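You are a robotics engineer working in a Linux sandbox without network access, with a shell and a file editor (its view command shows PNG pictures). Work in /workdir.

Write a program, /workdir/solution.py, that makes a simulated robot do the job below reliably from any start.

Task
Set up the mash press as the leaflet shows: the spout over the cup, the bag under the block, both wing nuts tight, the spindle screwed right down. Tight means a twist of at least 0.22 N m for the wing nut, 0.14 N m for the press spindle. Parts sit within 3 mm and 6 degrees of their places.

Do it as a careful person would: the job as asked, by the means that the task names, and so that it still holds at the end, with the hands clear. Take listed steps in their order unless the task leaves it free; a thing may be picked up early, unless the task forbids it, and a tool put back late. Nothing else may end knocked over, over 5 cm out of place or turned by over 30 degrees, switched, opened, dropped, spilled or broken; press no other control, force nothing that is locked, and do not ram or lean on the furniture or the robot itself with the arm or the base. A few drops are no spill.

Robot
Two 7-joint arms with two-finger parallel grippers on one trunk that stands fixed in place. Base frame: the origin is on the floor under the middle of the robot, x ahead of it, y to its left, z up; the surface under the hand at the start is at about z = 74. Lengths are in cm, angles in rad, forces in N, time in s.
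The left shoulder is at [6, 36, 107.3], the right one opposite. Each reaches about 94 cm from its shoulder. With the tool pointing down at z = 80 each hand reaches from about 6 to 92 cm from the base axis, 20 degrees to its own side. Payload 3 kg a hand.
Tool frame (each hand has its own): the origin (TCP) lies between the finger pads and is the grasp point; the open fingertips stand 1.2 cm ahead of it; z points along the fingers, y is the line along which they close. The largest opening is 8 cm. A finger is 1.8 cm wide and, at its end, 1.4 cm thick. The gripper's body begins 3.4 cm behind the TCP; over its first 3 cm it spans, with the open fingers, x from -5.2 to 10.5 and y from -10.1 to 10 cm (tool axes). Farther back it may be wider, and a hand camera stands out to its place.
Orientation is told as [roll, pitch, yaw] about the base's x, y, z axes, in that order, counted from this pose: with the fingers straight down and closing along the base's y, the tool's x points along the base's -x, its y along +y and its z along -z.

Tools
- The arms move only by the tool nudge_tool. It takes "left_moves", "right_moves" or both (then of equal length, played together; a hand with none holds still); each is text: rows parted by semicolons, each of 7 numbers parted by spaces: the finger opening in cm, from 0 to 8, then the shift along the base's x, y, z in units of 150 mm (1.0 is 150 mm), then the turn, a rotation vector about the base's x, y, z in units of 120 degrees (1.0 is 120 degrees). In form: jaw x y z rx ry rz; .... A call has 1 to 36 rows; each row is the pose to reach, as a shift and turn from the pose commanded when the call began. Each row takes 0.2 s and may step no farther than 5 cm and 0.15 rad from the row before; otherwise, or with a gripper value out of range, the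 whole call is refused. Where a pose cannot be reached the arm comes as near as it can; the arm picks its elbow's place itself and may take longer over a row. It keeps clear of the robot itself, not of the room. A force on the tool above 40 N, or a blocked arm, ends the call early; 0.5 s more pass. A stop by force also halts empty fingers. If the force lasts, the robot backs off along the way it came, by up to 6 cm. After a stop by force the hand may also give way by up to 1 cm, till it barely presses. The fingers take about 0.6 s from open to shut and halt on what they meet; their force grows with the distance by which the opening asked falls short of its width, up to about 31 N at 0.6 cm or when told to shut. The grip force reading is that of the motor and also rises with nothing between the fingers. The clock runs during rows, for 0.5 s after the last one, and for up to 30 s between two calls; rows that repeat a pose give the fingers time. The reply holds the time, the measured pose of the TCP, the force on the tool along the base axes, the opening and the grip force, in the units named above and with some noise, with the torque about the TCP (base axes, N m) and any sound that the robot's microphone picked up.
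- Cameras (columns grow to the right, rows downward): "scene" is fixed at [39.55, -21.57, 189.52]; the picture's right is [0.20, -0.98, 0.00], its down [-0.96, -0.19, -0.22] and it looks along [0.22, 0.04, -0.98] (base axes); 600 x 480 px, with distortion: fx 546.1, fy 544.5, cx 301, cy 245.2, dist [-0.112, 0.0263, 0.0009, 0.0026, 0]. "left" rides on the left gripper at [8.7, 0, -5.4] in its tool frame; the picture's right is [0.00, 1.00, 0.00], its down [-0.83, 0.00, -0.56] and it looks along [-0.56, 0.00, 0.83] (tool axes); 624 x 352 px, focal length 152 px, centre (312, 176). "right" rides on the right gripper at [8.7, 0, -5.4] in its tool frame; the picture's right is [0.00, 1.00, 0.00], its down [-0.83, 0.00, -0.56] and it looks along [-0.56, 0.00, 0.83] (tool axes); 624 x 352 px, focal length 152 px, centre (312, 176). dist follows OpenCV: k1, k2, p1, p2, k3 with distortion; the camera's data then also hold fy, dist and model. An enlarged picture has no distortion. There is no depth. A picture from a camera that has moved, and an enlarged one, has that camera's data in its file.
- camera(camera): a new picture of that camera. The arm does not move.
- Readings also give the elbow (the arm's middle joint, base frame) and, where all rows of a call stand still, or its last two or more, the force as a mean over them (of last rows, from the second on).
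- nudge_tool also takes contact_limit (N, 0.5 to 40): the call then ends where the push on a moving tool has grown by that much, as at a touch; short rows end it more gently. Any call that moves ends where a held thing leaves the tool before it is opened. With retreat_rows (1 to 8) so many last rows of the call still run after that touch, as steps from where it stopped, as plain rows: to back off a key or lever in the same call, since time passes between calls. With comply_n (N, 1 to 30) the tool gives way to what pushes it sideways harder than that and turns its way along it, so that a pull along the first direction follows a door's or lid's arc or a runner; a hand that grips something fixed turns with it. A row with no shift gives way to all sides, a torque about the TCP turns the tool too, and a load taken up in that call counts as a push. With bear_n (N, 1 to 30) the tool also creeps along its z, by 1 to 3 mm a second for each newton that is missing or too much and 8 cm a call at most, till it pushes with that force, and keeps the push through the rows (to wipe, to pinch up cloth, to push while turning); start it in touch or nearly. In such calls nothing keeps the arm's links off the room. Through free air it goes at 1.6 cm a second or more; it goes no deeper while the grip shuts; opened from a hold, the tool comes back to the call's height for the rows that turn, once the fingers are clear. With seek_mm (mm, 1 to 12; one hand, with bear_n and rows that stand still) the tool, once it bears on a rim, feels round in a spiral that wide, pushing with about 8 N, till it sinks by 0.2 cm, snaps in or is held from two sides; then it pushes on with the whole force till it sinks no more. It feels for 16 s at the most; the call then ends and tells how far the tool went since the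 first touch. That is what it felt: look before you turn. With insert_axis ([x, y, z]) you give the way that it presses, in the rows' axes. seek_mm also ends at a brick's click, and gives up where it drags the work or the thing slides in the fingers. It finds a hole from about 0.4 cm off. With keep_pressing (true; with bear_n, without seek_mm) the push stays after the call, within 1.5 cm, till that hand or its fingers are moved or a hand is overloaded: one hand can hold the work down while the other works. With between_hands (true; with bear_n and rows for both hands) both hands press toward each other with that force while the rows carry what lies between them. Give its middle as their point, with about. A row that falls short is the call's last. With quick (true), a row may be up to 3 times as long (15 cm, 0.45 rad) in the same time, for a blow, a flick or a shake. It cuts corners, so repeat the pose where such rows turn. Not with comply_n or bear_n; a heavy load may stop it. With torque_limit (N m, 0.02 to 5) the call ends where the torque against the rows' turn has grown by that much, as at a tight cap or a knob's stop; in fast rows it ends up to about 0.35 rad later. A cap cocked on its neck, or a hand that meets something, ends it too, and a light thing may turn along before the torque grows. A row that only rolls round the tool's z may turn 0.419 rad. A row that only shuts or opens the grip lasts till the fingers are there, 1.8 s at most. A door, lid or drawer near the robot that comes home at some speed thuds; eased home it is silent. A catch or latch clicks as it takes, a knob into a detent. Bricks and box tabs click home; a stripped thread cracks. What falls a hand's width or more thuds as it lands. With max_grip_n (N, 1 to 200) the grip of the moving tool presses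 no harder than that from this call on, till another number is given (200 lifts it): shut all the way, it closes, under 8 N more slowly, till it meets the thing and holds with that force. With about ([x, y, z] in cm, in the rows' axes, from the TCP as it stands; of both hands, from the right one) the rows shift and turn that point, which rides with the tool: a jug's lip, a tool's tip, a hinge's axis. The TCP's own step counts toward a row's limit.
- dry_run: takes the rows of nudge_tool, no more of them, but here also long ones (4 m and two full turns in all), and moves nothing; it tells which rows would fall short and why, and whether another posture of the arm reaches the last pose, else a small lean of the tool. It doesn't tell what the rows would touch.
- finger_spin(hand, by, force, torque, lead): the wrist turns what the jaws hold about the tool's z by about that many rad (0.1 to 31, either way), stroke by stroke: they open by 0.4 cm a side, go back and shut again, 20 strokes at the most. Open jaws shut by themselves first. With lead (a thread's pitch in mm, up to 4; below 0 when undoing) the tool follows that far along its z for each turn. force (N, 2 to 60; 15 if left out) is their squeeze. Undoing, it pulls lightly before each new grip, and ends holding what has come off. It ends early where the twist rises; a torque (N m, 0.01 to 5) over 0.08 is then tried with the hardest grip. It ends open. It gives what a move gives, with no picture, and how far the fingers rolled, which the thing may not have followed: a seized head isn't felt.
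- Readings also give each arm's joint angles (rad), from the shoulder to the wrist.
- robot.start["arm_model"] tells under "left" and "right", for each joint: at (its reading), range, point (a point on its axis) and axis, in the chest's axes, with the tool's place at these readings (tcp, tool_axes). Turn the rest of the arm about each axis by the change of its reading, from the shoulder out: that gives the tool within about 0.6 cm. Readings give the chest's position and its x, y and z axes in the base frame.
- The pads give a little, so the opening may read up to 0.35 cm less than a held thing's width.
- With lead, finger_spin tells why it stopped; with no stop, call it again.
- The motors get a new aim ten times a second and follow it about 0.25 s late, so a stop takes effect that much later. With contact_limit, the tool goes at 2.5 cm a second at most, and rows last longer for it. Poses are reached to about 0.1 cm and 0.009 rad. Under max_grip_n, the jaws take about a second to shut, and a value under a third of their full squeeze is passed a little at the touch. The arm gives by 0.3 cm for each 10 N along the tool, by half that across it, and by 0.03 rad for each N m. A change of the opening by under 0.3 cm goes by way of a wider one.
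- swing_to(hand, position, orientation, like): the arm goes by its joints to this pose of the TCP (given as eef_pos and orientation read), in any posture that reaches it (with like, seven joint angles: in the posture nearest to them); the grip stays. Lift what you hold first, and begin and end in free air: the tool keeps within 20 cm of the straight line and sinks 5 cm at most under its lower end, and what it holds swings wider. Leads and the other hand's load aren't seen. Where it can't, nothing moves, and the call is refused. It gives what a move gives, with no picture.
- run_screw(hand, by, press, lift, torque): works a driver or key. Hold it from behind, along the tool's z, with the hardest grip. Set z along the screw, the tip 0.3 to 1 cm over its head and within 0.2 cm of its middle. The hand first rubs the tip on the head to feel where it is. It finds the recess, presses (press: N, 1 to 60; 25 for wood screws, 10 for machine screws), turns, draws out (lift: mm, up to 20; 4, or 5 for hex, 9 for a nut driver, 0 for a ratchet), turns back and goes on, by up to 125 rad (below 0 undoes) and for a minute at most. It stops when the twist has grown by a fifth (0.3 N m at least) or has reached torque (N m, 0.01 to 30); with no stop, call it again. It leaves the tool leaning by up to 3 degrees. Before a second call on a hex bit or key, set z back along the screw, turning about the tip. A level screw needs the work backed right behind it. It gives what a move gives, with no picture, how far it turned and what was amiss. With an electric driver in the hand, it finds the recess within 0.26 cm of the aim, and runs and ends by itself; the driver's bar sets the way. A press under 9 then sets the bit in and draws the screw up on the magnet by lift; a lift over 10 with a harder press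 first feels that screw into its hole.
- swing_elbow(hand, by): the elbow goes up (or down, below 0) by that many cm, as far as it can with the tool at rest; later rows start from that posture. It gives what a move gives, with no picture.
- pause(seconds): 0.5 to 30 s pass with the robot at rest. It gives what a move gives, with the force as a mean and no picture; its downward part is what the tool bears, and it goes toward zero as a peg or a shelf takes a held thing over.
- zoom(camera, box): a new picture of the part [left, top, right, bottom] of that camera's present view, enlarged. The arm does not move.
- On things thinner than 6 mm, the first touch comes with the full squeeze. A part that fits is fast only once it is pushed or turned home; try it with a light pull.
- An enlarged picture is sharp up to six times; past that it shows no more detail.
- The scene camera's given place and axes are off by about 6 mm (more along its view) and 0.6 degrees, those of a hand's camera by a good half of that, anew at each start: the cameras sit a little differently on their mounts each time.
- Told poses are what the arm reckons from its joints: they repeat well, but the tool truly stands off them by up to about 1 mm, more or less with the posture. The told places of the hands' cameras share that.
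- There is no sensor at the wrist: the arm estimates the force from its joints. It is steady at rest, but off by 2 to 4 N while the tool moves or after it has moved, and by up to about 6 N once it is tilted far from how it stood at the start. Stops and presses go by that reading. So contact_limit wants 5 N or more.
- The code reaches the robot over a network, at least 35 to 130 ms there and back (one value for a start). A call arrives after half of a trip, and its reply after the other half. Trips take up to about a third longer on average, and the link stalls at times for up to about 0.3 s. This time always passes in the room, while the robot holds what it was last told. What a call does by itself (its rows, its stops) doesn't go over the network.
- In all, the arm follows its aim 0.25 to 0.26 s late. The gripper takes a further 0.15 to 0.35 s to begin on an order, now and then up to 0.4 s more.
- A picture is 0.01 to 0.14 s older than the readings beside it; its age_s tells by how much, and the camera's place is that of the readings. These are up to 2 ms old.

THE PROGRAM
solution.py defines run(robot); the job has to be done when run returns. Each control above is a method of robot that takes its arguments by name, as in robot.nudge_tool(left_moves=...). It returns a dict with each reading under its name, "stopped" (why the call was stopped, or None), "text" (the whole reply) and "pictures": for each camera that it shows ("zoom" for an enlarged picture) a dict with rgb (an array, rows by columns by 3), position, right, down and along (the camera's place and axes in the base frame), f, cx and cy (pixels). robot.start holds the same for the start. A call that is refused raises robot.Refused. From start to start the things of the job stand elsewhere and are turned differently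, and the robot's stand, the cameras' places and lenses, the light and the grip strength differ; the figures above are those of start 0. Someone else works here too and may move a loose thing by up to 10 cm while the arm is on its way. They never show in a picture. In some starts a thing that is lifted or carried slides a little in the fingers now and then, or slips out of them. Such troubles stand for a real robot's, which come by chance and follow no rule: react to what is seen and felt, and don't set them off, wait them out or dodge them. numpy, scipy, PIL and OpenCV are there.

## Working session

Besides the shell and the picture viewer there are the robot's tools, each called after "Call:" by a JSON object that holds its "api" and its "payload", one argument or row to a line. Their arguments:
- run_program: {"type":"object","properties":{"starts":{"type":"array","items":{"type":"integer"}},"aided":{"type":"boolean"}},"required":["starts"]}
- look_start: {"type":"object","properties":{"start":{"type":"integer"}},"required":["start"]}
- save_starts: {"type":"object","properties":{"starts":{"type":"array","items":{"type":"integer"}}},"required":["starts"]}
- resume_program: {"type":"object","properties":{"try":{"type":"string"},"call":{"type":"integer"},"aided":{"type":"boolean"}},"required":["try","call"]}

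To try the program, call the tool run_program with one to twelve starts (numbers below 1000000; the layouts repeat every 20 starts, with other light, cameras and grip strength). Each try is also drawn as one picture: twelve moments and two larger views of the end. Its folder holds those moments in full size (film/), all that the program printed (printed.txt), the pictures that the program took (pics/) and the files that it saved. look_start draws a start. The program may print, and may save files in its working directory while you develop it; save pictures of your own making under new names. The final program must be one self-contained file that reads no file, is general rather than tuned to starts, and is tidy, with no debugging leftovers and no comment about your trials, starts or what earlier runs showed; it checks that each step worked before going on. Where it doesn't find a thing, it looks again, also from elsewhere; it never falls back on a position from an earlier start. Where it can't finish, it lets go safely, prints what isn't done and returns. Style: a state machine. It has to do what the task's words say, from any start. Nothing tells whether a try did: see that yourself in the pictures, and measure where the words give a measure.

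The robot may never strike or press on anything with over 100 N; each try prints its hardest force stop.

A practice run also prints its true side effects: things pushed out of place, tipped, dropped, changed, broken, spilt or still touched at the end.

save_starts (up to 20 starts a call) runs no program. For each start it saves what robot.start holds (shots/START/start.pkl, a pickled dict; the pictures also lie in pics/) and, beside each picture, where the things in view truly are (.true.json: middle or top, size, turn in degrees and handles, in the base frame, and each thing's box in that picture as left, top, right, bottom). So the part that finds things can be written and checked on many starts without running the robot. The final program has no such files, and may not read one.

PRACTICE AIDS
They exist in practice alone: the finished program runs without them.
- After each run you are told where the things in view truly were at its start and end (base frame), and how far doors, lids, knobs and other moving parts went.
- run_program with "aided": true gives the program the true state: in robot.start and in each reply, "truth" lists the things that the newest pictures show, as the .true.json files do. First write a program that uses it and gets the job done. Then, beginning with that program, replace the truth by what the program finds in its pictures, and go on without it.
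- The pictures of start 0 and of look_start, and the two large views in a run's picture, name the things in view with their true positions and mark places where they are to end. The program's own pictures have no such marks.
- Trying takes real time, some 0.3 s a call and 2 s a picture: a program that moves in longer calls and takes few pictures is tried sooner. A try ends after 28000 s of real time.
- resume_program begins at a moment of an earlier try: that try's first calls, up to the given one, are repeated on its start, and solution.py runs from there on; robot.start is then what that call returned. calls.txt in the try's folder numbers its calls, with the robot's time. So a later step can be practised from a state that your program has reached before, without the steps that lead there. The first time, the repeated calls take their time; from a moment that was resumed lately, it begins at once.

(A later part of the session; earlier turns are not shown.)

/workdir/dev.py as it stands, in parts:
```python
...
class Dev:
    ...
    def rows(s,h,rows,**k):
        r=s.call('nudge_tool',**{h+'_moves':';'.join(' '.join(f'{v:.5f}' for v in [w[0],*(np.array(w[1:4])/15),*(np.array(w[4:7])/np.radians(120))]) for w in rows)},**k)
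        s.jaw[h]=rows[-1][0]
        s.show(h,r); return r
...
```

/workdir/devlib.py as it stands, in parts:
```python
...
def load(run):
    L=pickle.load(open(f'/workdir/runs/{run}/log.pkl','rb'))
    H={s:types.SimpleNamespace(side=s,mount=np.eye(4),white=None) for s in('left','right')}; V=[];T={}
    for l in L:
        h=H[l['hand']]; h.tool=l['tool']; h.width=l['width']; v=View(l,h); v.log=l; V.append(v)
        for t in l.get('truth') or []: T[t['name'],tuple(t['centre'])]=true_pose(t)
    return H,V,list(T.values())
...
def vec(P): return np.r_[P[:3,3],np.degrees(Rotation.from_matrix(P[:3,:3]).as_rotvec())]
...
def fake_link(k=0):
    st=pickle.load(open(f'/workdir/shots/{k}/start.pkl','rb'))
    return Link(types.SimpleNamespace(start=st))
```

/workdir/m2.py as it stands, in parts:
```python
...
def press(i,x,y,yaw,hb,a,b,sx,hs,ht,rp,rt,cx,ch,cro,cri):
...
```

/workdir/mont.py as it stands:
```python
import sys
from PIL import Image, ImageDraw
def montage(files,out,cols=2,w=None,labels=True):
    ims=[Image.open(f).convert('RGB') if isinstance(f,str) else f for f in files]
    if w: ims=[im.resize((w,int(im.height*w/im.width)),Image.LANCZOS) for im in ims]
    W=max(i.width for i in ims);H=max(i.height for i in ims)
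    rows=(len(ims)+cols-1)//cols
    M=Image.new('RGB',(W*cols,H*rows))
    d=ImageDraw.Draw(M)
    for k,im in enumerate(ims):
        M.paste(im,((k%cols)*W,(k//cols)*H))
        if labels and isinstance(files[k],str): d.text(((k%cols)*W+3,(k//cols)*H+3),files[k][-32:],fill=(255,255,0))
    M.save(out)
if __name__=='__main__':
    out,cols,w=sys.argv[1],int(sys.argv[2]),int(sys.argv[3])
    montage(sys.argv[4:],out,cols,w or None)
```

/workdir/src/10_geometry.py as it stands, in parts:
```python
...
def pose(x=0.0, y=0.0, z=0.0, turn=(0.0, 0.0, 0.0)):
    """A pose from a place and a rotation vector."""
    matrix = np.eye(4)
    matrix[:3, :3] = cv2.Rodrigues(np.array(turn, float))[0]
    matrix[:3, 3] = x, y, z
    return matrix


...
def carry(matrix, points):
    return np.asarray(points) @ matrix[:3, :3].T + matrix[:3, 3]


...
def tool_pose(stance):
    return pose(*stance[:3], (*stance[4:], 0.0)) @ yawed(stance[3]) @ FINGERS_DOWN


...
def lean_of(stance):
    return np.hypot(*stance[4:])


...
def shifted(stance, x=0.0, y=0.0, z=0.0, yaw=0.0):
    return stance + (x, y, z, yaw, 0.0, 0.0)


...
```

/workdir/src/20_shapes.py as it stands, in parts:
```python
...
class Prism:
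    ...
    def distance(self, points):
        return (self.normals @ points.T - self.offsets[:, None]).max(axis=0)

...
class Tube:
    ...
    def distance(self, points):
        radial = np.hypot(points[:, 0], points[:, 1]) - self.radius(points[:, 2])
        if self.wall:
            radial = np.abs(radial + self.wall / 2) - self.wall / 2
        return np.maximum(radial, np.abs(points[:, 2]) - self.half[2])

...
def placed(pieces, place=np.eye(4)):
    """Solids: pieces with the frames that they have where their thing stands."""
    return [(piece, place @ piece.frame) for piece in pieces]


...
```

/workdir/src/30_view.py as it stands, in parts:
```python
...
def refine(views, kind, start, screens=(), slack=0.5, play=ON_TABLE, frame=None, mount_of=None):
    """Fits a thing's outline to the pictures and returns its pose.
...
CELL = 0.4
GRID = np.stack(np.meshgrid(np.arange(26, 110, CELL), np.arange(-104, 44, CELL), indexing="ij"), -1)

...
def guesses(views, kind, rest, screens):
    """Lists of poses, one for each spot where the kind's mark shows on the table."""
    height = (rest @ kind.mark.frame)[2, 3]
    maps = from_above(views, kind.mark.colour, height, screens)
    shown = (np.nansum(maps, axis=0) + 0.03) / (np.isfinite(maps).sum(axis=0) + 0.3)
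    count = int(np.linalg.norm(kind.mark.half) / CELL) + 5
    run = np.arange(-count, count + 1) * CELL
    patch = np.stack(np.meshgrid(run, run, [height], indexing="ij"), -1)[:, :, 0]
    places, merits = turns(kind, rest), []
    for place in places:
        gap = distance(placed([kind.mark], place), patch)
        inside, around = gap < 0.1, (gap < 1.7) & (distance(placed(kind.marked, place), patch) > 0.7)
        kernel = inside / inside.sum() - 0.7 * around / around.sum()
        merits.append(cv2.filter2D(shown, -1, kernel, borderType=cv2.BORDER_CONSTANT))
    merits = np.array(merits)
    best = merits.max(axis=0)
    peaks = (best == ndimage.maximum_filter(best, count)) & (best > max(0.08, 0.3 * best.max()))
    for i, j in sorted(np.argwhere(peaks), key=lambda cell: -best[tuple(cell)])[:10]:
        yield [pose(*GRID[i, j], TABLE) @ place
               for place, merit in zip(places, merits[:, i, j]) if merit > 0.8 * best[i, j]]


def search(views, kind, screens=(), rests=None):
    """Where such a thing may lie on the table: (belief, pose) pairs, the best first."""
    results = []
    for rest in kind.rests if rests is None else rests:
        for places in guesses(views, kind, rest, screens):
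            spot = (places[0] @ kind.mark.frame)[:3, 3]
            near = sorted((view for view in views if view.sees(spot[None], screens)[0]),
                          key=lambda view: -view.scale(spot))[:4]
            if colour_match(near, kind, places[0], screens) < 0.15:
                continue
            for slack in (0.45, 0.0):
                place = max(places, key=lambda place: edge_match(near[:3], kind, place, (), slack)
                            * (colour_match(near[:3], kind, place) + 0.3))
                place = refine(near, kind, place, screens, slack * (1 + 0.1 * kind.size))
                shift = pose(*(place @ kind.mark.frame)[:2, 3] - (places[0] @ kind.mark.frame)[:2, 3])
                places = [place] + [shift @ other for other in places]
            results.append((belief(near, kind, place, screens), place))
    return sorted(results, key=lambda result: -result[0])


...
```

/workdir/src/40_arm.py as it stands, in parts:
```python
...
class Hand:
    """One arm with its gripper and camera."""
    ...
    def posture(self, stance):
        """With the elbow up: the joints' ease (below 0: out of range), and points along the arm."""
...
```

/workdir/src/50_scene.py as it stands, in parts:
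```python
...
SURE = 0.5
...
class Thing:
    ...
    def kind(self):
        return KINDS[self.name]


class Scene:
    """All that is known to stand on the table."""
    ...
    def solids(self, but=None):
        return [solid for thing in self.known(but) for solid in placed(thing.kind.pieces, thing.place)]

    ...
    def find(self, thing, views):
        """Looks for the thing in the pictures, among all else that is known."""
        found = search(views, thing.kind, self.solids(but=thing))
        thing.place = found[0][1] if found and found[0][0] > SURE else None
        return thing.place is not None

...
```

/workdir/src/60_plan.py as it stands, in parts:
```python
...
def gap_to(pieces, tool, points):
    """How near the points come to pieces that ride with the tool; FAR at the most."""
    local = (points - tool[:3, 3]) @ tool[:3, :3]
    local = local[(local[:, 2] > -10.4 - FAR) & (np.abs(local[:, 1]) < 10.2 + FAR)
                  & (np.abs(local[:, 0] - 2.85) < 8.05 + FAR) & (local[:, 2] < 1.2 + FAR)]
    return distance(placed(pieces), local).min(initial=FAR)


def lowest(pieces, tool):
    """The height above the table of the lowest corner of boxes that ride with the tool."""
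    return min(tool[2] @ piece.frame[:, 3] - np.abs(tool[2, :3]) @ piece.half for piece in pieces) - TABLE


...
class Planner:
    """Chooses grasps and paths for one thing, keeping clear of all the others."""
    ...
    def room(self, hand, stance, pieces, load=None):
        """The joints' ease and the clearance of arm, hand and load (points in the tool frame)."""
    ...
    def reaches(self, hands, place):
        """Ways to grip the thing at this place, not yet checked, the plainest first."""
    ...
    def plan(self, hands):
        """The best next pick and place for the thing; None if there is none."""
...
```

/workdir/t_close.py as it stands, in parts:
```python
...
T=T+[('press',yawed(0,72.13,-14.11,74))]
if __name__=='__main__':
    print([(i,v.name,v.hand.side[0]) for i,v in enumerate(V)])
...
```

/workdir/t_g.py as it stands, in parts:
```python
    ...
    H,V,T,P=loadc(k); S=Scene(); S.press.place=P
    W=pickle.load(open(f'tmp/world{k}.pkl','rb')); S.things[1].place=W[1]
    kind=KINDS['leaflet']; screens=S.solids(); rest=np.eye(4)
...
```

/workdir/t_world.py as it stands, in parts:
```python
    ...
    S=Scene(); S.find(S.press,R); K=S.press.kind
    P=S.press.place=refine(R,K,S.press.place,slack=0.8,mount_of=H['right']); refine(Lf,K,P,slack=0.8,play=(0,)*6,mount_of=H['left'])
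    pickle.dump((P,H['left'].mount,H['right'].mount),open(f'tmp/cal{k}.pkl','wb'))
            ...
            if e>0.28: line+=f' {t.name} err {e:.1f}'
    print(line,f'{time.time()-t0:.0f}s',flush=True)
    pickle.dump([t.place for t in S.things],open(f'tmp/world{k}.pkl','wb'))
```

```bash
cd /workdir; export OMP_NUM_THREADS=1 OPENBLAS_NUM_THREADS=1; python - <<'E'
import re
s=open('src/30_view.py').read()
old=s[s.index("    peaks = (best == ndimage.maximum_filter(best, count))"):s.index("def search(")]
new='''    peaks = (best == ndimage.maximum_filter(best, 9)) & (best > max(0.08, 0.3 * best.max()))
    lists = []
    for i, j in sorted(np.argwhere(peaks), key=lambda cell: -best[tuple(cell)]):
        taken = [solid for earlier in lists for solid in placed([kind.mark], earlier[0])]
        if len(lists) < 8 and distance(taken, np.r_[GRID[i, j], TABLE + height]) > 1.5:
            lists.append([pose(*GRID[i, j], TABLE) @ places[k] for k in np.argsort(-merits[:, i, j])
                          if merits[k, i, j] > 0.8 * best[i, j]])
    return lists


'''
s=s.replace(old,new).replace("np.arange(26, 110, CELL), np.arange(-104, 44, CELL)","np.arange(28, 102, CELL), np.arange(-104, 44, CELL)")
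open('src/30_view.py','w').write(s)
s=open('src/50_scene.py').read()
old=s[s.index("        found = search(views"):s.index("        return thing.place is not None")]
new='''        others = self.solids(but=thing)
        found = [place for merit, place in search(views, thing.kind, others) if merit > SURE
                 and np.mean(distance(others, carry(place, thing.kind.skin)) < 0.1) < 0.25]
        thing.place = found[0] if found else None
'''
open('src/50_scene.py','w').write(s.replace(old,new))
s=open('t_world.py').read()
s=s.replace("P=S.press.place=refine(R,K,S.press.place,slack=0.8,mount_of=H['right']); refine(Lf,K,P,slack=0.8,play=(0,)*6,mount_of=H['left'])","P=S.press.place=refine(R,K,refine(R,K,S.press.place,slack=0.8,mount_of=H['right']),slack=0.5,mount_of=H['right']); [refine(Lf,K,P,slack=s,play=(0,)*6,mount_of=H['left']) for s in (.8,.5)]")
open('t_world.py','w').write(s)
E
time (python t_world.py "range(10)" > tmp/a.txt & python t_world.py "range(10,20)" > tmp/b.txt; wait); cat tmp/a.txt tmp/b.txt | cut -c1-150
```

```text
0: [ 72.12 -14.1   -0.18] leaf(90,-14) leaf(91,-76) spindle err 0.4 17s
1: [ 66.95 -18.94   0.18] leaf(83,-19) leaf(85,-81) spindle err 0.3 18s
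2: [ 67.02 -18.98   0.08] leaf(85,-19) leaf(85,-81) 18s
3: [ 72.02 -13.84   0.1 ] leaf(89,-12) leaflet NONE spindle err 0.8 17s
4: [ 66.98 -18.94   0.02] leaf(84,-18) leaf(85,-81) 16s
5: [ 67.03 -19.13  -0.01] leaf(85,-15) leaf(86,-82) 20s
6: [ 71.98 -13.88   0.12] leaf(90,-14) leaf(90,-76) spindle err 0.3 17s
7: [ 71.99 -13.97  -0.07] leaf(90,-14) leaf(90,-76) spindle err 0.3 19s
8: [ 72.   -13.92  -0.09] leaf(91,-15) leaf(90,-76) spindle err 0.4 22s
9: [ 67.01 -18.93  -0.03] leaf(85,-18) leaflet NONE 22s
10: [ 71.95 -13.87   0.09] leaf(89,-16) leaf(90,-76) 16s
11: [ 67.01 -19.06  -0.01] leaf(85,-19) leaf(85,-81) spindle err 0.4 17s
12: [ 72.03 -13.98   0.01] leaf(90,-14) leaf(90,-76) 18s
13: [ 72.07 -14.08  -0.21] leaf(90,-20) leaf(90,-76) 16s
14: [76.93 -8.96 -0.07] leaf(95,-4) leaf(95,-71) spindle err 0.4 23s
15: [ 67.05 -18.91  -0.03] leaf(85,-19) leaf(85,-81) 22s
16: [ 71.99 -13.95   0.02] leaf(89,-12) leaf(90,-76) 17s
17: [ 67.01 -18.96   0.14] leaf(85,-81) leaf(85,-21) 19s
18: [ 71.94 -14.03  -0.06] leaf(90,-14) leaf(90,-76) 17s
19: [ 72.03 -18.96   0.1 ] leaf(90,-19) leaf(90,-81) 19s
real	3m5.632s
user	6m4.940s
sys	0m1.663s
```

```bash
cd /workdir; export OMP_NUM_THREADS=1 OPENBLAS_NUM_THREADS=1; cat > t_plan.py <<'E'
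from devlib import *
link=fake_link(); hands=[Hand(link,'right'),Hand(link,'left')]
def world(k):
    S=Scene()
    for t,p in zip(S.things,pickle.load(open(f'tmp/world{k}.pkl','rb'))): t.place=p
    if S.things[2].place is None: S.things[2].place=S.press.place@pose(18,-62)
    return S
def desc(S,t,p):
    P=Planner(S,t); e,g=P.room(p.hand,p.grasp,p.hold.gripper); e2,g2=P.room(p.hand,p.release,p.hold.gripper)
    return f"{t.name}:{p.hand.side[0]}{'' if p.seats else '*'} c{p.cost:.1f} h{t.kind.holds.index(p.hold)} lean{lean_of(p.grasp):.1f} e{e:.2f} g{g:.1f} -> "+('' if p.seats else f"({p.release[0]:.0f},{p.release[1]:.0f})")+f" yaw{p.release[3]:.1f} lean{lean_of(p.release):.1f} e{e2:.2f} g{g2:.1f}"
if __name__=='__main__':
  for k in eval(sys.argv[1]):
    S=world(k); print('layout',k)
    for t in S.parts:
        for n in range(4):
            t0=time.time(); p=Planner(S,t).plan(hands)
            if p is None: print('   ',t.name,'NO PLAN',vec(t.place),f'{time.time()-t0:.0f}s'); break
            if len(sys.argv)>2 or p.cost>1.2 or time.time()-t0>8: print('   ',vec(t.place)[:2].round(),desc(S,t,p),f'{time.time()-t0:.0f}s',flush=True)
            t.place=tool_pose(p.release)@p.held
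            if p.seats: break
        t.place=S.press.place@t.seat
E
time python t_plan.py "[0,1]" v
```

```text
layout 0
    [ 55. -14.] cup:r c0.1 h6 lean0.0 e0.77 g1.7 ->  yaw0.2 lean0.0 e0.91 g1.0 0s
    [50.  3.] pan:r c0.5 h9 lean0.0 e0.86 g2.0 ->  yaw0.8 lean0.0 e1.10 g0.5 0s
    [74.  9.] barrel:r c0.6 h8 lean0.2 e0.42 g2.0 ->  yaw1.0 lean0.2 e0.88 g1.0 1s
    [87. 18.] bag:l* c2.3 h3 lean0.4 e0.62 g2.0 -> (54,12) yaw-2.7 lean0.4 e0.73 g2.0 2s
    [54. 12.] bag:r c1.3 h6 lean0.0 e1.09 g2.0 ->  yaw0.8 lean0.0 e1.10 g0.3 1s
    [ 80. -34.] block:r c0.0 h7 lean0.0 e0.96 g1.7 ->  yaw0.8 lean0.0 e1.10 g1.5 0s
    [ 57. -31.] beam:r c0.2 h0 lean0.0 e0.70 g1.0 ->  yaw1.6 lean0.0 e1.10 g2.0 0s
    [ 65. -45.] nut:r c0.1 h0 lean0.0 e0.86 g1.3 ->  yaw0.6 lean0.0 e1.10 g1.0 0s
    [ 70. -31.] nut:r c0.1 h0 lean0.0 e0.95 g1.7 ->  yaw0.8 lean0.0 e1.10 g1.0 0s
    [ 89. -39.] spindle:r* c5.0 h1 lean0.6 e0.34 g0.4 -> (54,-40) yaw1.4 lean0.6 e0.16 g2.0 1s
    [ 55. -35.] spindle:r c1.9 h0 lean0.7 e0.12 g1.4 ->  yaw0.2 lean0.6 e0.50 g2.0 1s
layout 1
    [54. -7.] cup:r c0.1 h9 lean0.0 e0.81 g1.5 ->  yaw0.2 lean0.0 e0.78 g1.0 0s
    [55. 10.] pan:r c0.6 h2 lean0.0 e1.04 g2.0 ->  yaw-1.0 lean0.0 e0.65 g0.5 0s
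    [77. -4.] barrel:r c0.2 h5 lean0.0 e0.39 g1.3 ->  yaw0.9 lean0.0 e1.09 g2.0 0s
    [76.  6.] bag:r c1.9 h8 lean0.2 e0.33 g2.0 ->  yaw0.8 lean0.2 e0.87 g0.3 4s
    [ 70. -39.] block:r c0.0 h10 lean0.0 e1.00 g1.4 ->  yaw0.8 lean0.0 e1.10 g1.5 0s
    [ 45. -40.] beam:r c0.0 h0 lean0.0 e0.48 g2.0 ->  yaw1.6 lean0.0 e1.10 g2.0 0s
    [ 50. -50.] nut:r c0.1 h0 lean0.0 e0.61 g2.0 ->  yaw0.6 lean0.0 e1.10 g1.0 0s
    [ 50. -27.] nut:r c0.5 h0 lean0.0 e0.59 g0.7 ->  yaw0.8 lean0.0 e1.10 g1.0 0s
    [ 80. -48.] spindle:r* c2.1 h1 lean0.0 e0.20 g0.9 -> (52,-44) yaw0.2 lean0.0 e0.61 g2.0 1s
    [ 47. -45.] spindle:r c1.3 h0 lean0.7 e0.92 g2.0 ->  yaw2.2 lean0.6 e0.54 g2.0 0s/workdir/src/60_plan.py:140: RuntimeWarning: invalid value encountered in scalar subtract
  limit = (best.cost if best else np.inf) - plan.cost - cost

real	0m13.979s
user	0m11.793s
sys	0m2.167s
```

```bash
cd /workdir; export OMP_NUM_THREADS=1 OPENBLAS_NUM_THREADS=1; time (python t_plan.py "range(10)" > tmp/a.txt 2>&1 & python t_plan.py "range(10,20)" > tmp/b.txt 2>&1; wait); cat tmp/a.txt tmp/b.txt | grep -v -i 'warning\|limit = ' | cut -c1-130
```

```text
layout 0
    [87. 18.] bag:l* c2.3 h3 lean0.4 e0.62 g2.0 -> (54,12) yaw-2.7 lean0.4 e0.73 g2.0 2s
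    [54. 12.] bag:r c1.3 h6 lean0.0 e1.09 g2.0 ->  yaw0.8 lean0.0 e1.10 g0.3 1s
    [ 89. -39.] spindle:r* c5.0 h1 lean0.6 e0.34 g0.4 -> (54,-40) yaw1.4 lean0.6 e0.16 g2.0 1s
    [ 55. -35.] spindle:r c1.9 h0 lean0.7 e0.12 g1.4 ->  yaw0.2 lean0.6 e0.50 g2.0 1s
layout 1
    [76.  6.] bag:r c1.9 h8 lean0.2 e0.33 g2.0 ->  yaw0.8 lean0.2 e0.87 g0.3 4s
    [ 80. -48.] spindle:r* c2.1 h1 lean0.0 e0.20 g0.9 -> (52,-44) yaw0.2 lean0.0 e0.61 g2.0 1s
    [ 47. -45.] spindle:r c1.3 h0 lean0.7 e0.92 g2.0 ->  yaw2.2 lean0.6 e0.54 g2.0 0s
layout 2
    [75.  3.] bag:r c1.6 h8 lean0.2 e0.70 g1.9 ->  yaw0.9 lean0.2 e0.87 g0.3 3s
    [ 85. -54.] spindle:r* c1.6 h2 lean0.0 e0.35 g1.3 -> (54,-44) yaw1.9 lean0.0 e0.66 g2.0 1s
    [ 52. -38.] spindle:r c1.3 h0 lean0.7 e0.51 g2.0 ->  yaw2.2 lean0.6 e0.54 g2.0 0s
layout 3
    [81. 14.] bag:l* c1.7 h4 lean0.0 e0.45 g2.0 -> (54,12) yaw-1.1 lean0.0 e0.80 g2.0 2s
    [54. 12.] bag:r c1.3 h1 lean0.0 e1.09 g2.0 ->  yaw0.8 lean0.0 e1.10 g0.3 2s
    [ 66. -48.] spindle:r* c1.3 h2 lean0.0 e0.82 g1.5 -> (54,-42) yaw2.1 lean0.0 e0.65 g2.0 1s
    [ 51. -36.] spindle:r c1.3 h0 lean0.7 e0.58 g1.9 ->  yaw0.2 lean0.6 e0.50 g2.0 0s
layout 4
    [76. 13.] bag:r c2.5 h6 lean0.4 e0.20 g2.0 ->  yaw1.9 lean0.4 e0.59 g0.3 3s
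    [ 78. -31.] nut:r* c1.5 h3 lean0.2 e0.75 g0.4 -> (54,-44) yaw-0.0 lean0.2 e0.97 g2.0 1s
    spindle NO PLAN [ 89.11 -53.38  74.63   6.21 112.52 134.1 ] 0s
layout 5
    [56. -3.] bag:r c1.3 h8 lean0.0 e0.92 g1.9 ->  yaw0.8 lean0.0 e1.10 g0.3 2s
    [ 88. -45.] spindle:r* c4.3 h2 lean0.6 e0.31 g1.2 -> (54,-45) yaw-1.6 lean0.6 e0.26 g2.0 1s
    [ 54. -51.] spindle:r c2.0 h0 lean0.6 e0.03 g2.0 ->  yaw2.4 lean0.8 e0.53 g2.0 1s
layout 6
    barrel NO PLAN [82.16 -3.73 74.    0.    0.   -9.83] 1s
    [79.  8.] bag:r c2.4 h8 lean0.4 e0.22 g1.4 ->  yaw1.2 lean0.4 e0.51 g0.3 3s
    block NO PLAN [ 84.05 -24.07  74.     0.     0.    -1.86] 1s
    [ 76. -37.] spindle:r* c1.8 h0 lean0.2 e0.74 g1.4 -> (56,-37) yaw-0.4 lean0.2 e0.42 g2.0 1s
    [ 48. -33.] spindle:r c1.3 h0 lean0.7 e0.89 g2.0 ->  yaw0.2 lean0.6 e0.50 g2.0 0s
layout 7
    [84. -1.] barrel:l* c1.8 h5 lean0.6 e0.39 g0.9 -> (54,4) yaw-2.9 lean0.6 e0.71 g2.0 1s
    [81.  9.] bag:l* c1.9 h3 lean0.2 e0.65 g2.0 -> (54,10) yaw-0.9 lean0.2 e0.55 g2.0 2s
    [54. 10.] bag:r c1.3 h11 lean0.0 e1.06 g2.0 ->  yaw0.8 lean0.0 e1.10 g0.3 2s
    block NO PLAN [ 83.62 -24.51  74.     0.     0.     6.72] 1s
    [ 70. -40.] spindle:r* c7.5 h1 lean0.4 e0.20 g0.1 -> (54,-44) yaw1.4 lean0.4 e0.25 g2.0 1s
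    [ 53. -49.] spindle:r c1.8 h0 lean0.7 e0.15 g2.0 ->  yaw0.2 lean0.6 e0.50 g2.0 1s
layout 8
    [84. -1.] barrel:l* c1.7 h5 lean0.4 e0.07 g1.4 -> (54,4) yaw-2.3 lean0.4 e0.50 g2.0 1s
    [79. 11.] bag:l* c1.6 h3 lean0.0 e0.51 g2.0 -> (54,12) yaw-0.8 lean0.0 e0.80 g2.0 2s
    [54. 12.] bag:r c1.3 h10 lean0.0 e1.09 g2.0 ->  yaw0.9 lean0.0 e1.10 g0.3 2s
    [ 74. -44.] spindle:r* c1.3 h2 lean0.0 e0.96 g1.7 -> (54,-38) yaw2.3 lean0.0 e0.64 g2.0 1s
    [ 50. -33.] spindle:r c1.3 h0 lean0.7 e0.68 g2.0 ->  yaw0.2 lean0.6 e0.50 g2.0 0s
layout 9
    [79. 10.] bag:l* c1.7 h3 lean0.0 e0.44 g2.0 -> (54,10) yaw-0.8 lean0.0 e0.82 g2.0 3s
    [54. 10.] bag:r c1.3 h10 lean0.0 e1.06 g2.0 ->  yaw0.8 lean0.0 e1.10 g0.3 2s
    [ 85. -42.] spindle:r* c1.9 h2 lean0.0 e0.17 g1.5 -> (54,-44) yaw2.0 lean0.0 e0.65 g2.0 1s
    [ 51. -38.] spindle:r c1.3 h0 lean0.7 e0.57 g2.0 ->  yaw2.2 lean0.6 e0.54 g2.0 0s
layout 10
    [83.  9.] bag:l* c2.1 h4 lean0.2 e0.41 g2.0 -> (54,8) yaw-0.9 lean0.2 e0.57 g2.0 2s
    [54.  8.] bag:r c1.3 h0 lean0.0 e1.02 g2.0 ->  yaw0.8 lean0.0 e1.10 g0.3 1s
    spindle NO PLAN [ 73.17 -49.59  74.63  53.25  74.    88.19] 0s
layout 11
    [67.  3.] bag:r c1.3 h11 lean0.0 e1.10 g2.0 ->  yaw0.9 lean0.0 e1.10 g0.3 2s
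    [ 80. -52.] spindle:r* c1.6 h1 lean0.0 e0.30 g1.3 -> (52,-44) yaw0.1 lean0.0 e0.61 g2.0 1s
    [ 47. -45.] spindle:r c1.3 h0 lean0.7 e0.94 g2.0 ->  yaw2.2 lean0.6 e0.54 g2.0 0s
layout 12
    [69. 22.] bag:r c2.5 h9 lean0.4 e0.16 g2.0 ->  yaw1.2 lean0.4 e0.51 g0.3 3s
    spindle NO PLAN [  93.75  -50.27   74.63    3.9  -113.74 -135.55] 0s
layout 13
    [73. 18.] bag:l* c1.6 h4 lean0.0 e1.10 g2.0 -> (54,12) yaw-0.7 lean0.0 e0.80 g2.0 2s
    [54. 12.] bag:r c1.3 h11 lean0.0 e1.09 g2.0 ->  yaw0.8 lean0.0 e1.10 g0.3 2s
    block NO PLAN [ 83.92 -22.68  74.     0.     0.     2.72] 1s
    [ 76. -31.] spindle:r* c1.3 h2 lean0.0 e0.76 g1.5 -> (53,-34) yaw-0.1 lean0.0 e0.64 g2.0 1s
    [ 47. -33.] spindle:r c1.3 h0 lean0.7 e1.04 g1.3 ->  yaw0.2 lean0.6 e0.50 g2.0 0s
layout 14
    [78. 24.] bag:l* c1.6 h4 lean0.0 e1.10 g2.0 -> (54,12) yaw-1.1 lean0.0 e0.80 g2.0 2s
    [54. 12.] bag:r c1.3 h1 lean0.0 e1.09 g2.0 ->  yaw0.8 lean0.0 e0.81 g0.3 2s
    [ 91. -44.] spindle:r c2.7 h0 lean0.6 e0.11 g0.5 ->  yaw2.0 lean0.8 e0.34 g1.7 1s
layout 15
    [84.  8.] bag:l* c2.3 h2 lean0.4 e0.57 g2.0 -> (54,8) yaw-2.4 lean0.4 e0.58 g2.0 2s
    [54.  8.] bag:r c1.3 h4 lean0.0 e1.02 g2.0 ->  yaw0.9 lean0.0 e1.10 g0.3 1s
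    [ 85. -42.] spindle:r* c1.9 h2 lean0.0 e0.12 g1.5 -> (54,-44) yaw2.0 lean0.0 e0.65 g2.0 1s
    [ 51. -38.] spindle:r c1.3 h0 lean0.7 e0.55 g2.0 ->  yaw2.2 lean0.6 e0.54 g2.0 0s
layout 16
    [73. 25.] bag:l* c1.6 h4 lean0.0 e1.10 g2.0 -> (54,12) yaw-1.0 lean0.0 e0.80 g2.0 2s
    [54. 12.] bag:r c1.3 h1 lean0.0 e1.09 g2.0 ->  yaw0.9 lean0.0 e1.10 g0.3 2s
    [ 92. -37.] spindle:r* c4.0 h2 lean0.2 e0.07 g0.3 -> (54,-42) yaw2.0 lean0.2 e0.72 g2.0 1s
    [ 51. -36.] spindle:r c1.3 h0 lean0.7 e0.54 g2.0 ->  yaw0.2 lean0.6 e0.50 g2.0 0s
layout 17
    [73.  0.] bag:r c1.3 h8 lean0.0 e0.66 g2.0 ->  yaw0.9 lean0.0 e1.10 g0.3 2s
    [ 63. -51.] nut:r c1.4 h0 lean0.2 e0.58 g0.4 ->  yaw0.8 lean0.2 e0.97 g0.8 0s
    [ 81. -55.] spindle:r* c2.3 h2 lean0.0 e0.58 g0.5 -> (53,-44) yaw-0.1 lean0.0 e0.65 g2.0 2s
    [ 47. -43.] spindle:r c1.3 h0 lean0.7 e1.07 g2.0 ->  yaw2.2 lean0.6 e0.54 g2.0 0s
layout 18
    [88. 15.] bag:l* c2.7 h5 lean0.6 e0.61 g2.0 -> (54,12) yaw-2.6 lean0.6 e0.59 g2.0 2s
    [54. 12.] bag:r c1.3 h7 lean0.0 e1.09 g2.0 ->  yaw0.8 lean0.0 e1.10 g0.3 2s
    spindle NO PLAN [ 97.34 -38.8   74.63  75.77 -30.59 -36.46] 0s
layout 19
    [74. 19.] bag:l* c1.6 h5 lean0.0 e1.10 g2.0 -> (54,12) yaw-1.1 lean0.0 e0.80 g2.0 2s
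    [54. 12.] bag:r c1.3 h2 lean0.0 e1.09 g2.0 ->  yaw0.9 lean0.0 e1.10 g0.3 2s
    spindle NO PLAN [ 82.08 -40.65  74.63  79.23  13.16  15.69] 0s
real	1m11.022s
user	1m49.803s
sys	0m20.805s
```

```bash
cd /workdir; export OMP_NUM_THREADS=1 OPENBLAS_NUM_THREADS=1; cat > t_why.py <<'E'
from t_plan import *
def why(k,name,n=8):
    S=world(k)
    for t in S.parts:
        if t.name==name: break
        t.place=S.press.place@t.seat
    P=Planner(S,t); rows=[]
    for p in P.reaches(hands,t.place):
        ease,links=p.hand.posture(p.grasp); tool=tool_pose(p.grasp)
        g=gap_to(p.hold.gripper,tool,P.points); own=gap_to(p.hold.gripper,np.eye(4),carry(p.held,t.kind.cloud))
        la=P.tree.query(links)[0]; low=lowest(p.hold.gripper,tool); eh=p.hand.posture(shifted(p.grasp,z=HOVER))[0]
        m=min(ease*4,g,la.min()-5.5-3*lean_of(p.grasp),own*3,low*3)
        rows.append((m,f'{p.hand.side[0]} h{t.kind.holds.index(p.hold)} st{p.grasp} ease{ease:.2f} hov{eh:.2f} gap{g:.1f} own{own:.1f} low{low:.1f} links{la.round(1)}'))
    print(k,name,vec(t.place))
    for m,s in sorted(rows,key=lambda r:-r[0])[:n]: print('  ',f'{m:.2f}',s)
if __name__=='__main__':
    for k,name in eval(sys.argv[1]): why(k,name,5)
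E
python t_why.py "[(6,'barrel'),(6,'block'),(7,'block'),(13,'block'),(4,'spindle'),(10,'spindle'),(12,'spindle'),(18,'spindle'),(19,'spindle'),(7,'spindle')]"
cat > t_top.py <<'E'
from t_plan import *
ims=[]
for k in eval(sys.argv[1]):
    S=world(k); s=7; im=Image.new('RGB',(90*s,70*s),'white'); d=ImageDraw.Draw(im)
    for t in S.things:
        for p in carry(t.place,t.kind.cloud):
            if t.name=='leaflet' and p[2]>80: continue
            u,v=(25-p[1])*s,(105-p[0])*s; d.point((u,v),fill=(255,0,0) if t.name=='spindle' else (0,0,0))
    d.text((3,3),str(k),fill=(0,0,255)); ims.append(im)
W=Image.new('RGB',(630*3,490*((len(ims)+2)//3)),'white')
for i,im in enumerate(ims): W.paste(im,(630*(i%3),490*(i//3)))
W.save('tmp/v.png')
E
python t_top.py "[6,7,13,4,10,12,18,19,0]"
```

```text
6 barrel [82.16 -3.73 74.    0.    0.   -9.83]
   -0.18 l h1 st[82.16 -3.73 79.6   1.66 -0.75 -0.07] ease-0.05 hov0.09 gap-0.2 own0.3 low4.1 links[11.3 15.6 15.7 14.5 21.  27.4 34. ]
   -0.19 l h5 st[82.16 -3.73 79.6  -0.43 -0.17 -0.36] ease0.20 hov0.32 gap0.4 own0.5 low4.1 links[ 6.5  7.9 10.3 12.4 18.4 25.6 33.1]
   -0.19 l h5 st[82.16 -3.73 79.6  -3.57 -0.17 -0.36] ease0.20 hov0.32 gap0.4 own0.5 low4.1 links[ 6.5  7.9 10.3 12.4 18.4 25.6 33.1]
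   -0.43 r h11 st[82.16 -3.73 79.6   1.14  0.18 -0.08] ease0.07 hov0.15 gap0.4 own0.5 low4.2 links[ 8.6 10.3  6.2  5.7 12.  19.6 26.8]
   -0.43 r h4 st[82.16 -3.73 79.6  -0.7  -0.13 -0.15] ease-0.11 hov-0.04 gap-0.1 own0.5 low4.2 links[ 8.6 10.4  5.7  6.2 11.5 18.7 26.4]
6 block [ 84.05 -24.07  74.     0.     0.    -1.86]
   -0.04 r h2 st[ 84.05 -24.07  77.65  -1.08  -0.     0.  ] ease0.20 hov0.29 gap0.1 own0.3 low2.5 links[11.7 12.8  6.7  5.5  9.6 16.6 24.3]
   -0.04 r h2 st[ 84.05 -24.07  77.65   2.06  -0.     0.  ] ease0.20 hov0.29 gap0.1 own0.3 low2.5 links[11.7 12.8  6.7  5.5  9.6 16.6 24.3]
   -0.04 r h3 st[ 84.05 -24.07  77.65  -0.82  -0.     0.  ] ease0.20 hov0.29 gap0.6 own0.3 low2.5 links[11.7 12.8  6.7  5.5  9.6 16.6 24.3]
   -0.04 r h3 st[ 84.05 -24.07  77.65   2.32  -0.     0.  ] ease0.20 hov0.29 gap0.6 own0.3 low2.5 links[11.7 12.8  6.7  5.5  9.6 16.6 24.3]
   -0.04 r h4 st[ 84.05 -24.07  77.65  -0.56  -0.     0.  ] ease0.20 hov0.29 gap1.2 own0.3 low2.5 links[11.7 12.8  6.7  5.5  9.6 16.6 24.3]
7 block [ 83.62 -24.51  74.     0.     0.     6.72]
   0.09 r h11 st[ 83.62 -24.51  77.65  -1.72   0.4   -0.06] ease0.47 hov0.44 gap0.1 own0.0 low2.2 links[13.  14.9  9.3  7.7 11.8 18.6 26. ]
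   0.09 r h11 st[ 83.62 -24.51  77.65   1.43   0.4   -0.06] ease0.52 hov0.63 gap0.1 own0.0 low2.2 links[13.  14.9  9.3  7.7 11.8 18.6 26. ]
   0.06 r h10 st[ 83.62 -24.51  77.65  -1.98   0.69  -0.3 ] ease0.05 hov0.09 gap0.2 own0.0 low2.2 links[12.5 15.4 10.2  9.1 13.2 19.8 27.1]
   0.06 r h11 st[ 83.62 -24.51  77.65   1.43   0.2   -0.03] ease0.44 hov0.54 gap0.2 own0.1 low2.3 links[12.  13.3  7.8  6.2 10.9 18.  25.6]
   0.06 r h11 st[ 83.62 -24.51  77.65  -1.72   0.2   -0.03] ease0.27 hov0.26 gap0.2 own0.1 low2.3 links[12.  13.3  7.8  6.2 10.9 18.  25.6]
13 block [ 83.92 -22.68  74.     0.     0.     2.72]
   0.00 r h0 st[ 83.92 -22.68  77.65  -1.52   0.2    0.01] ease0.24 hov0.33 gap0.1 own0.1 low2.3 links[12.  13.4  7.2  6.1 10.  17.  24.5]
   0.00 r h0 st[ 83.92 -22.68  77.65   1.62   0.2    0.01] ease0.24 hov0.33 gap0.1 own0.1 low2.3 links[12.  13.4  7.2  6.1 10.  17.  24.5]
   -0.02 r h1 st[ 83.92 -22.68  77.65  -1.26   0.19   0.06] ease0.07 hov0.16 gap-0.0 own0.1 low2.3 links[12.6 14.2  8.   7.   9.6 16.1 23.5]
   -0.02 r h1 st[ 83.92 -22.68  77.65   1.88   0.19   0.06] ease0.07 hov0.16 gap-0.0 own0.1 low2.3 links[12.6 14.2  8.   7.   9.6 16.1 23.5]
   -0.05 r h11 st[ 83.92 -22.68  77.65  -1.79   0.59  -0.13] ease0.34 hov0.37 gap0.3 own-0.0 low2.2 links[12.1 15.1  9.   7.7 11.7 18.4 25.9]
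4 spindle [ 89.11 -53.38  74.63   6.21 112.52 134.1 ]
   -0.40 r h2 st[ 89.78 -47.31  75.74  -2.23   0.59  -0.46] ease-0.04 hov0.13 gap-0.4 own0.1 low0.2 links[ 8.8 11.9 13.4 15.4 18.8 20.9 23.2]
   -0.41 r h2 st[ 89.78 -47.31  75.75  -2.23   0.47  -0.37] ease-0.10 hov0.06 gap0.1 own0.7 low0.3 links[ 9.5 12.  14.7 16.3 19.6 19.8 22.3]
   -0.88 r h1 st[ 89.57 -49.27  75.71  -1.13  -0.36  -0.17] ease-0.19 hov-0.04 gap-0.9 own0.2 low0.3 links[ 6.5  8.2 15.2 14.3 11.4 12.4 16.6]
   -1.01 r h2 st[ 89.78 -47.31  75.71   0.91   0.32  -0.25] ease-0.25 hov-0.10 gap0.8 own0.9 low0.3 links[10.5 12.3 16.2 17.3 18.5 18.5 21.1]
   -1.01 r h2 st[ 89.78 -47.31  75.71  -2.23   0.32  -0.25] ease-0.25 hov-0.10 gap0.5 own0.9 low0.3 links[10.5 12.3 16.2 17.3 18.5 18.5 21.1]
10 spindle [ 73.17 -49.59  74.63  53.25  74.    88.19]
   -0.29 r h2 st[ 78.96 -47.65  75.71   3.16  -0.     0.  ] ease0.21 hov0.21 gap-0.3 own0.5 low0.5 links[12.9 18.8 19.  18.9 21.8 25.9 31.1]
   -0.29 r h2 st[ 78.96 -47.65  75.71   0.32  -0.     0.  ] ease0.99 hov1.10 gap-0.3 own0.5 low0.5 links[12.9 18.8 19.  18.9 21.8 25.9 31.1]
   -0.29 r h2 st[ 78.96 -47.65  75.71   0.02  -0.     0.  ] ease0.99 hov1.10 gap-0.3 own0.5 low0.5 links[12.9 18.8 19.  18.9 21.8 25.9 31.1]
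   -0.29 r h2 st[ 78.96 -47.65  75.71   0.62  -0.     0.  ] ease0.99 hov1.10 gap-0.3 own0.5 low0.5 links[12.9 18.8 19.  18.9 21.8 25.9 31.1]
   -0.35 r h2 st[ 78.96 -47.65  75.71   3.46  -0.     0.  ] ease-0.09 hov-0.09 gap-0.3 own0.5 low0.5 links[12.9 18.8 19.  18.9 21.8 25.9 31.1]
12 spindle [  93.75  -50.27   74.63    3.9  -113.74 -135.55]
   -1.86 r h1 st[ 93.46 -46.14  75.75   2.19  -0.49  -0.35] ease-0.41 hov-0.22 gap-0.9 own-0.6 low0.3 links[ 9.3 12.4 13.7 12.4 13.  15.  20.2]
   -2.08 r h1 st[ 93.46 -46.14  75.75  -0.95  -0.49  -0.35] ease-0.41 hov-0.22 gap-0.9 own-0.6 low-0.7 links[ 9.3 12.4 13.7 12.4 13.  15.  20.2]
   -2.38 r h2 st[ 93.33 -44.18  75.71   2.19  -0.33  -0.23] ease-0.59 hov-0.44 gap-1.4 own-0.5 low0.3 links[ 8.9 11.9 15.6 13.9 12.7 14.5 19.6]
   -2.38 r h2 st[ 93.33 -44.18  75.71  -0.95  -0.33  -0.23] ease-0.59 hov-0.44 gap-1.4 own-0.5 low0.3 links[ 8.9 11.9 15.6 13.9 12.7 14.5 19.6]
   -2.53 r h1 st[ 93.46 -46.14  75.71   2.19  -0.33  -0.23] ease-0.63 hov-0.48 gap-0.1 own-0.8 low0.3 links[ 9.9 12.3 15.5 14.7 14.2 15.6 20.2]
18 spindle [ 97.34 -38.8   74.63  75.77 -30.59 -36.46]
   -1.01 r h0 st[ 91.05 -45.32  76.23   0.8    0.43  -0.42] ease-0.07 hov0.09 gap-1.0 own1.0 low-0.2 links[11.9 15.  14.6 16.1 20.  23.3 26.8]
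   -1.01 r h0 st[ 91.05 -45.32  76.23  -2.34   0.43  -0.42] ease-0.07 hov0.09 gap-1.0 own1.0 low0.7 links[11.9 15.  14.6 16.1 20.  23.3 26.8]
   -1.05 r h0 st[ 91.05 -45.32  76.23  -2.34   0.54  -0.52] ease0.01 hov0.19 gap-1.1 own1.0 low0.7 links[10.1 12.5 13.6 15.4 19.8 24.3 27.8]
   -1.10 r h0 st[ 91.05 -45.32  76.23   0.8    0.29  -0.28] ease-0.27 hov-0.13 gap-0.9 own1.0 low0.8 links[11.8 15.1 16.3 17.3 20.7 22.1 25.6]
   -1.10 r h0 st[ 91.05 -45.32  76.23  -2.34   0.29  -0.28] ease-0.27 hov-0.13 gap-0.9 own1.0 low0.8 links[11.8 15.1 16.3 17.3 20.7 22.1 25.6]
19 spindle [ 82.08 -40.65  74.63  79.23  13.16  15.69]
   -0.04 r h1 st[ 83.42 -44.56  75.45   1.35  -0.     0.  ] ease0.33 hov0.44 gap-0.0 own1.2 low0.3 links[12.7 17.3 15.4 12.6 14.2 18.3 24.2]
   -0.04 r h1 st[ 83.42 -44.56  75.45  -1.79  -0.     0.  ] ease0.28 hov0.28 gap-0.0 own0.6 low0.3 links[12.7 17.3 15.4 12.6 14.2 18.3 24.2]
   -0.13 r h1 st[ 83.42 -44.56  75.6   -1.79  -0.2    0.04] ease0.13 hov0.14 gap-0.1 own1.2 low0.3 links[13.1 15.8 13.  10.1 11.9 16.3 22.7]
   -0.13 r h1 st[ 83.42 -44.56  75.6    1.35  -0.2    0.04] ease0.23 hov0.35 gap-0.1 own1.2 low0.3 links[13.1 15.8 13.  10.1 11.9 16.3 22.7]
   -0.13 r h1 st[ 83.42 -44.56  75.71   1.35  -0.39   0.09] ease0.08 hov0.20 gap-0.1 own1.2 low0.3 links[12.1 14.2 10.2  7.3  9.  13.9 20.7]
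7 spindle [ 70.04 -40.44  74.63  79.2   13.41  15.98]
   0.12 r h1 st[ 71.4  -44.34  75.71  -0.69  -0.25  -0.31] ease0.20 hov0.36 gap0.1 own1.2 low0.3 links[13.9 16.5 19.6 20.  26.4 31.2 36.8]
   0.12 r h1 st[ 71.4  -44.34  75.71   2.46  -0.25  -0.31] ease0.20 hov0.36 gap0.1 own1.2 low0.3 links[13.9 16.5 19.6 20.  26.4 31.2 36.8]
   0.02 r h1 st[ 71.4  -44.34  75.6    2.46  -0.13  -0.15] ease0.76 hov0.84 gap0.0 own1.2 low0.3 links[13.5 18.5 20.8 19.8 23.6 28.9 34.9]
   0.02 r h1 st[ 71.4  -44.34  75.6   -0.69  -0.13  -0.15] ease0.76 hov0.84 gap0.0 own1.2 low0.3 links[13.5 18.5 20.8 19.8 23.6 28.9 34.9]
   -0.14 r h1 st[ 71.4  -44.34  75.74   2.21  -0.6   -0.45] ease-0.03 hov0.07 gap-0.0 own1.2 low0.2 links[13.3 11.7  7.9  7.6 13.5 18.1 24.2]
```

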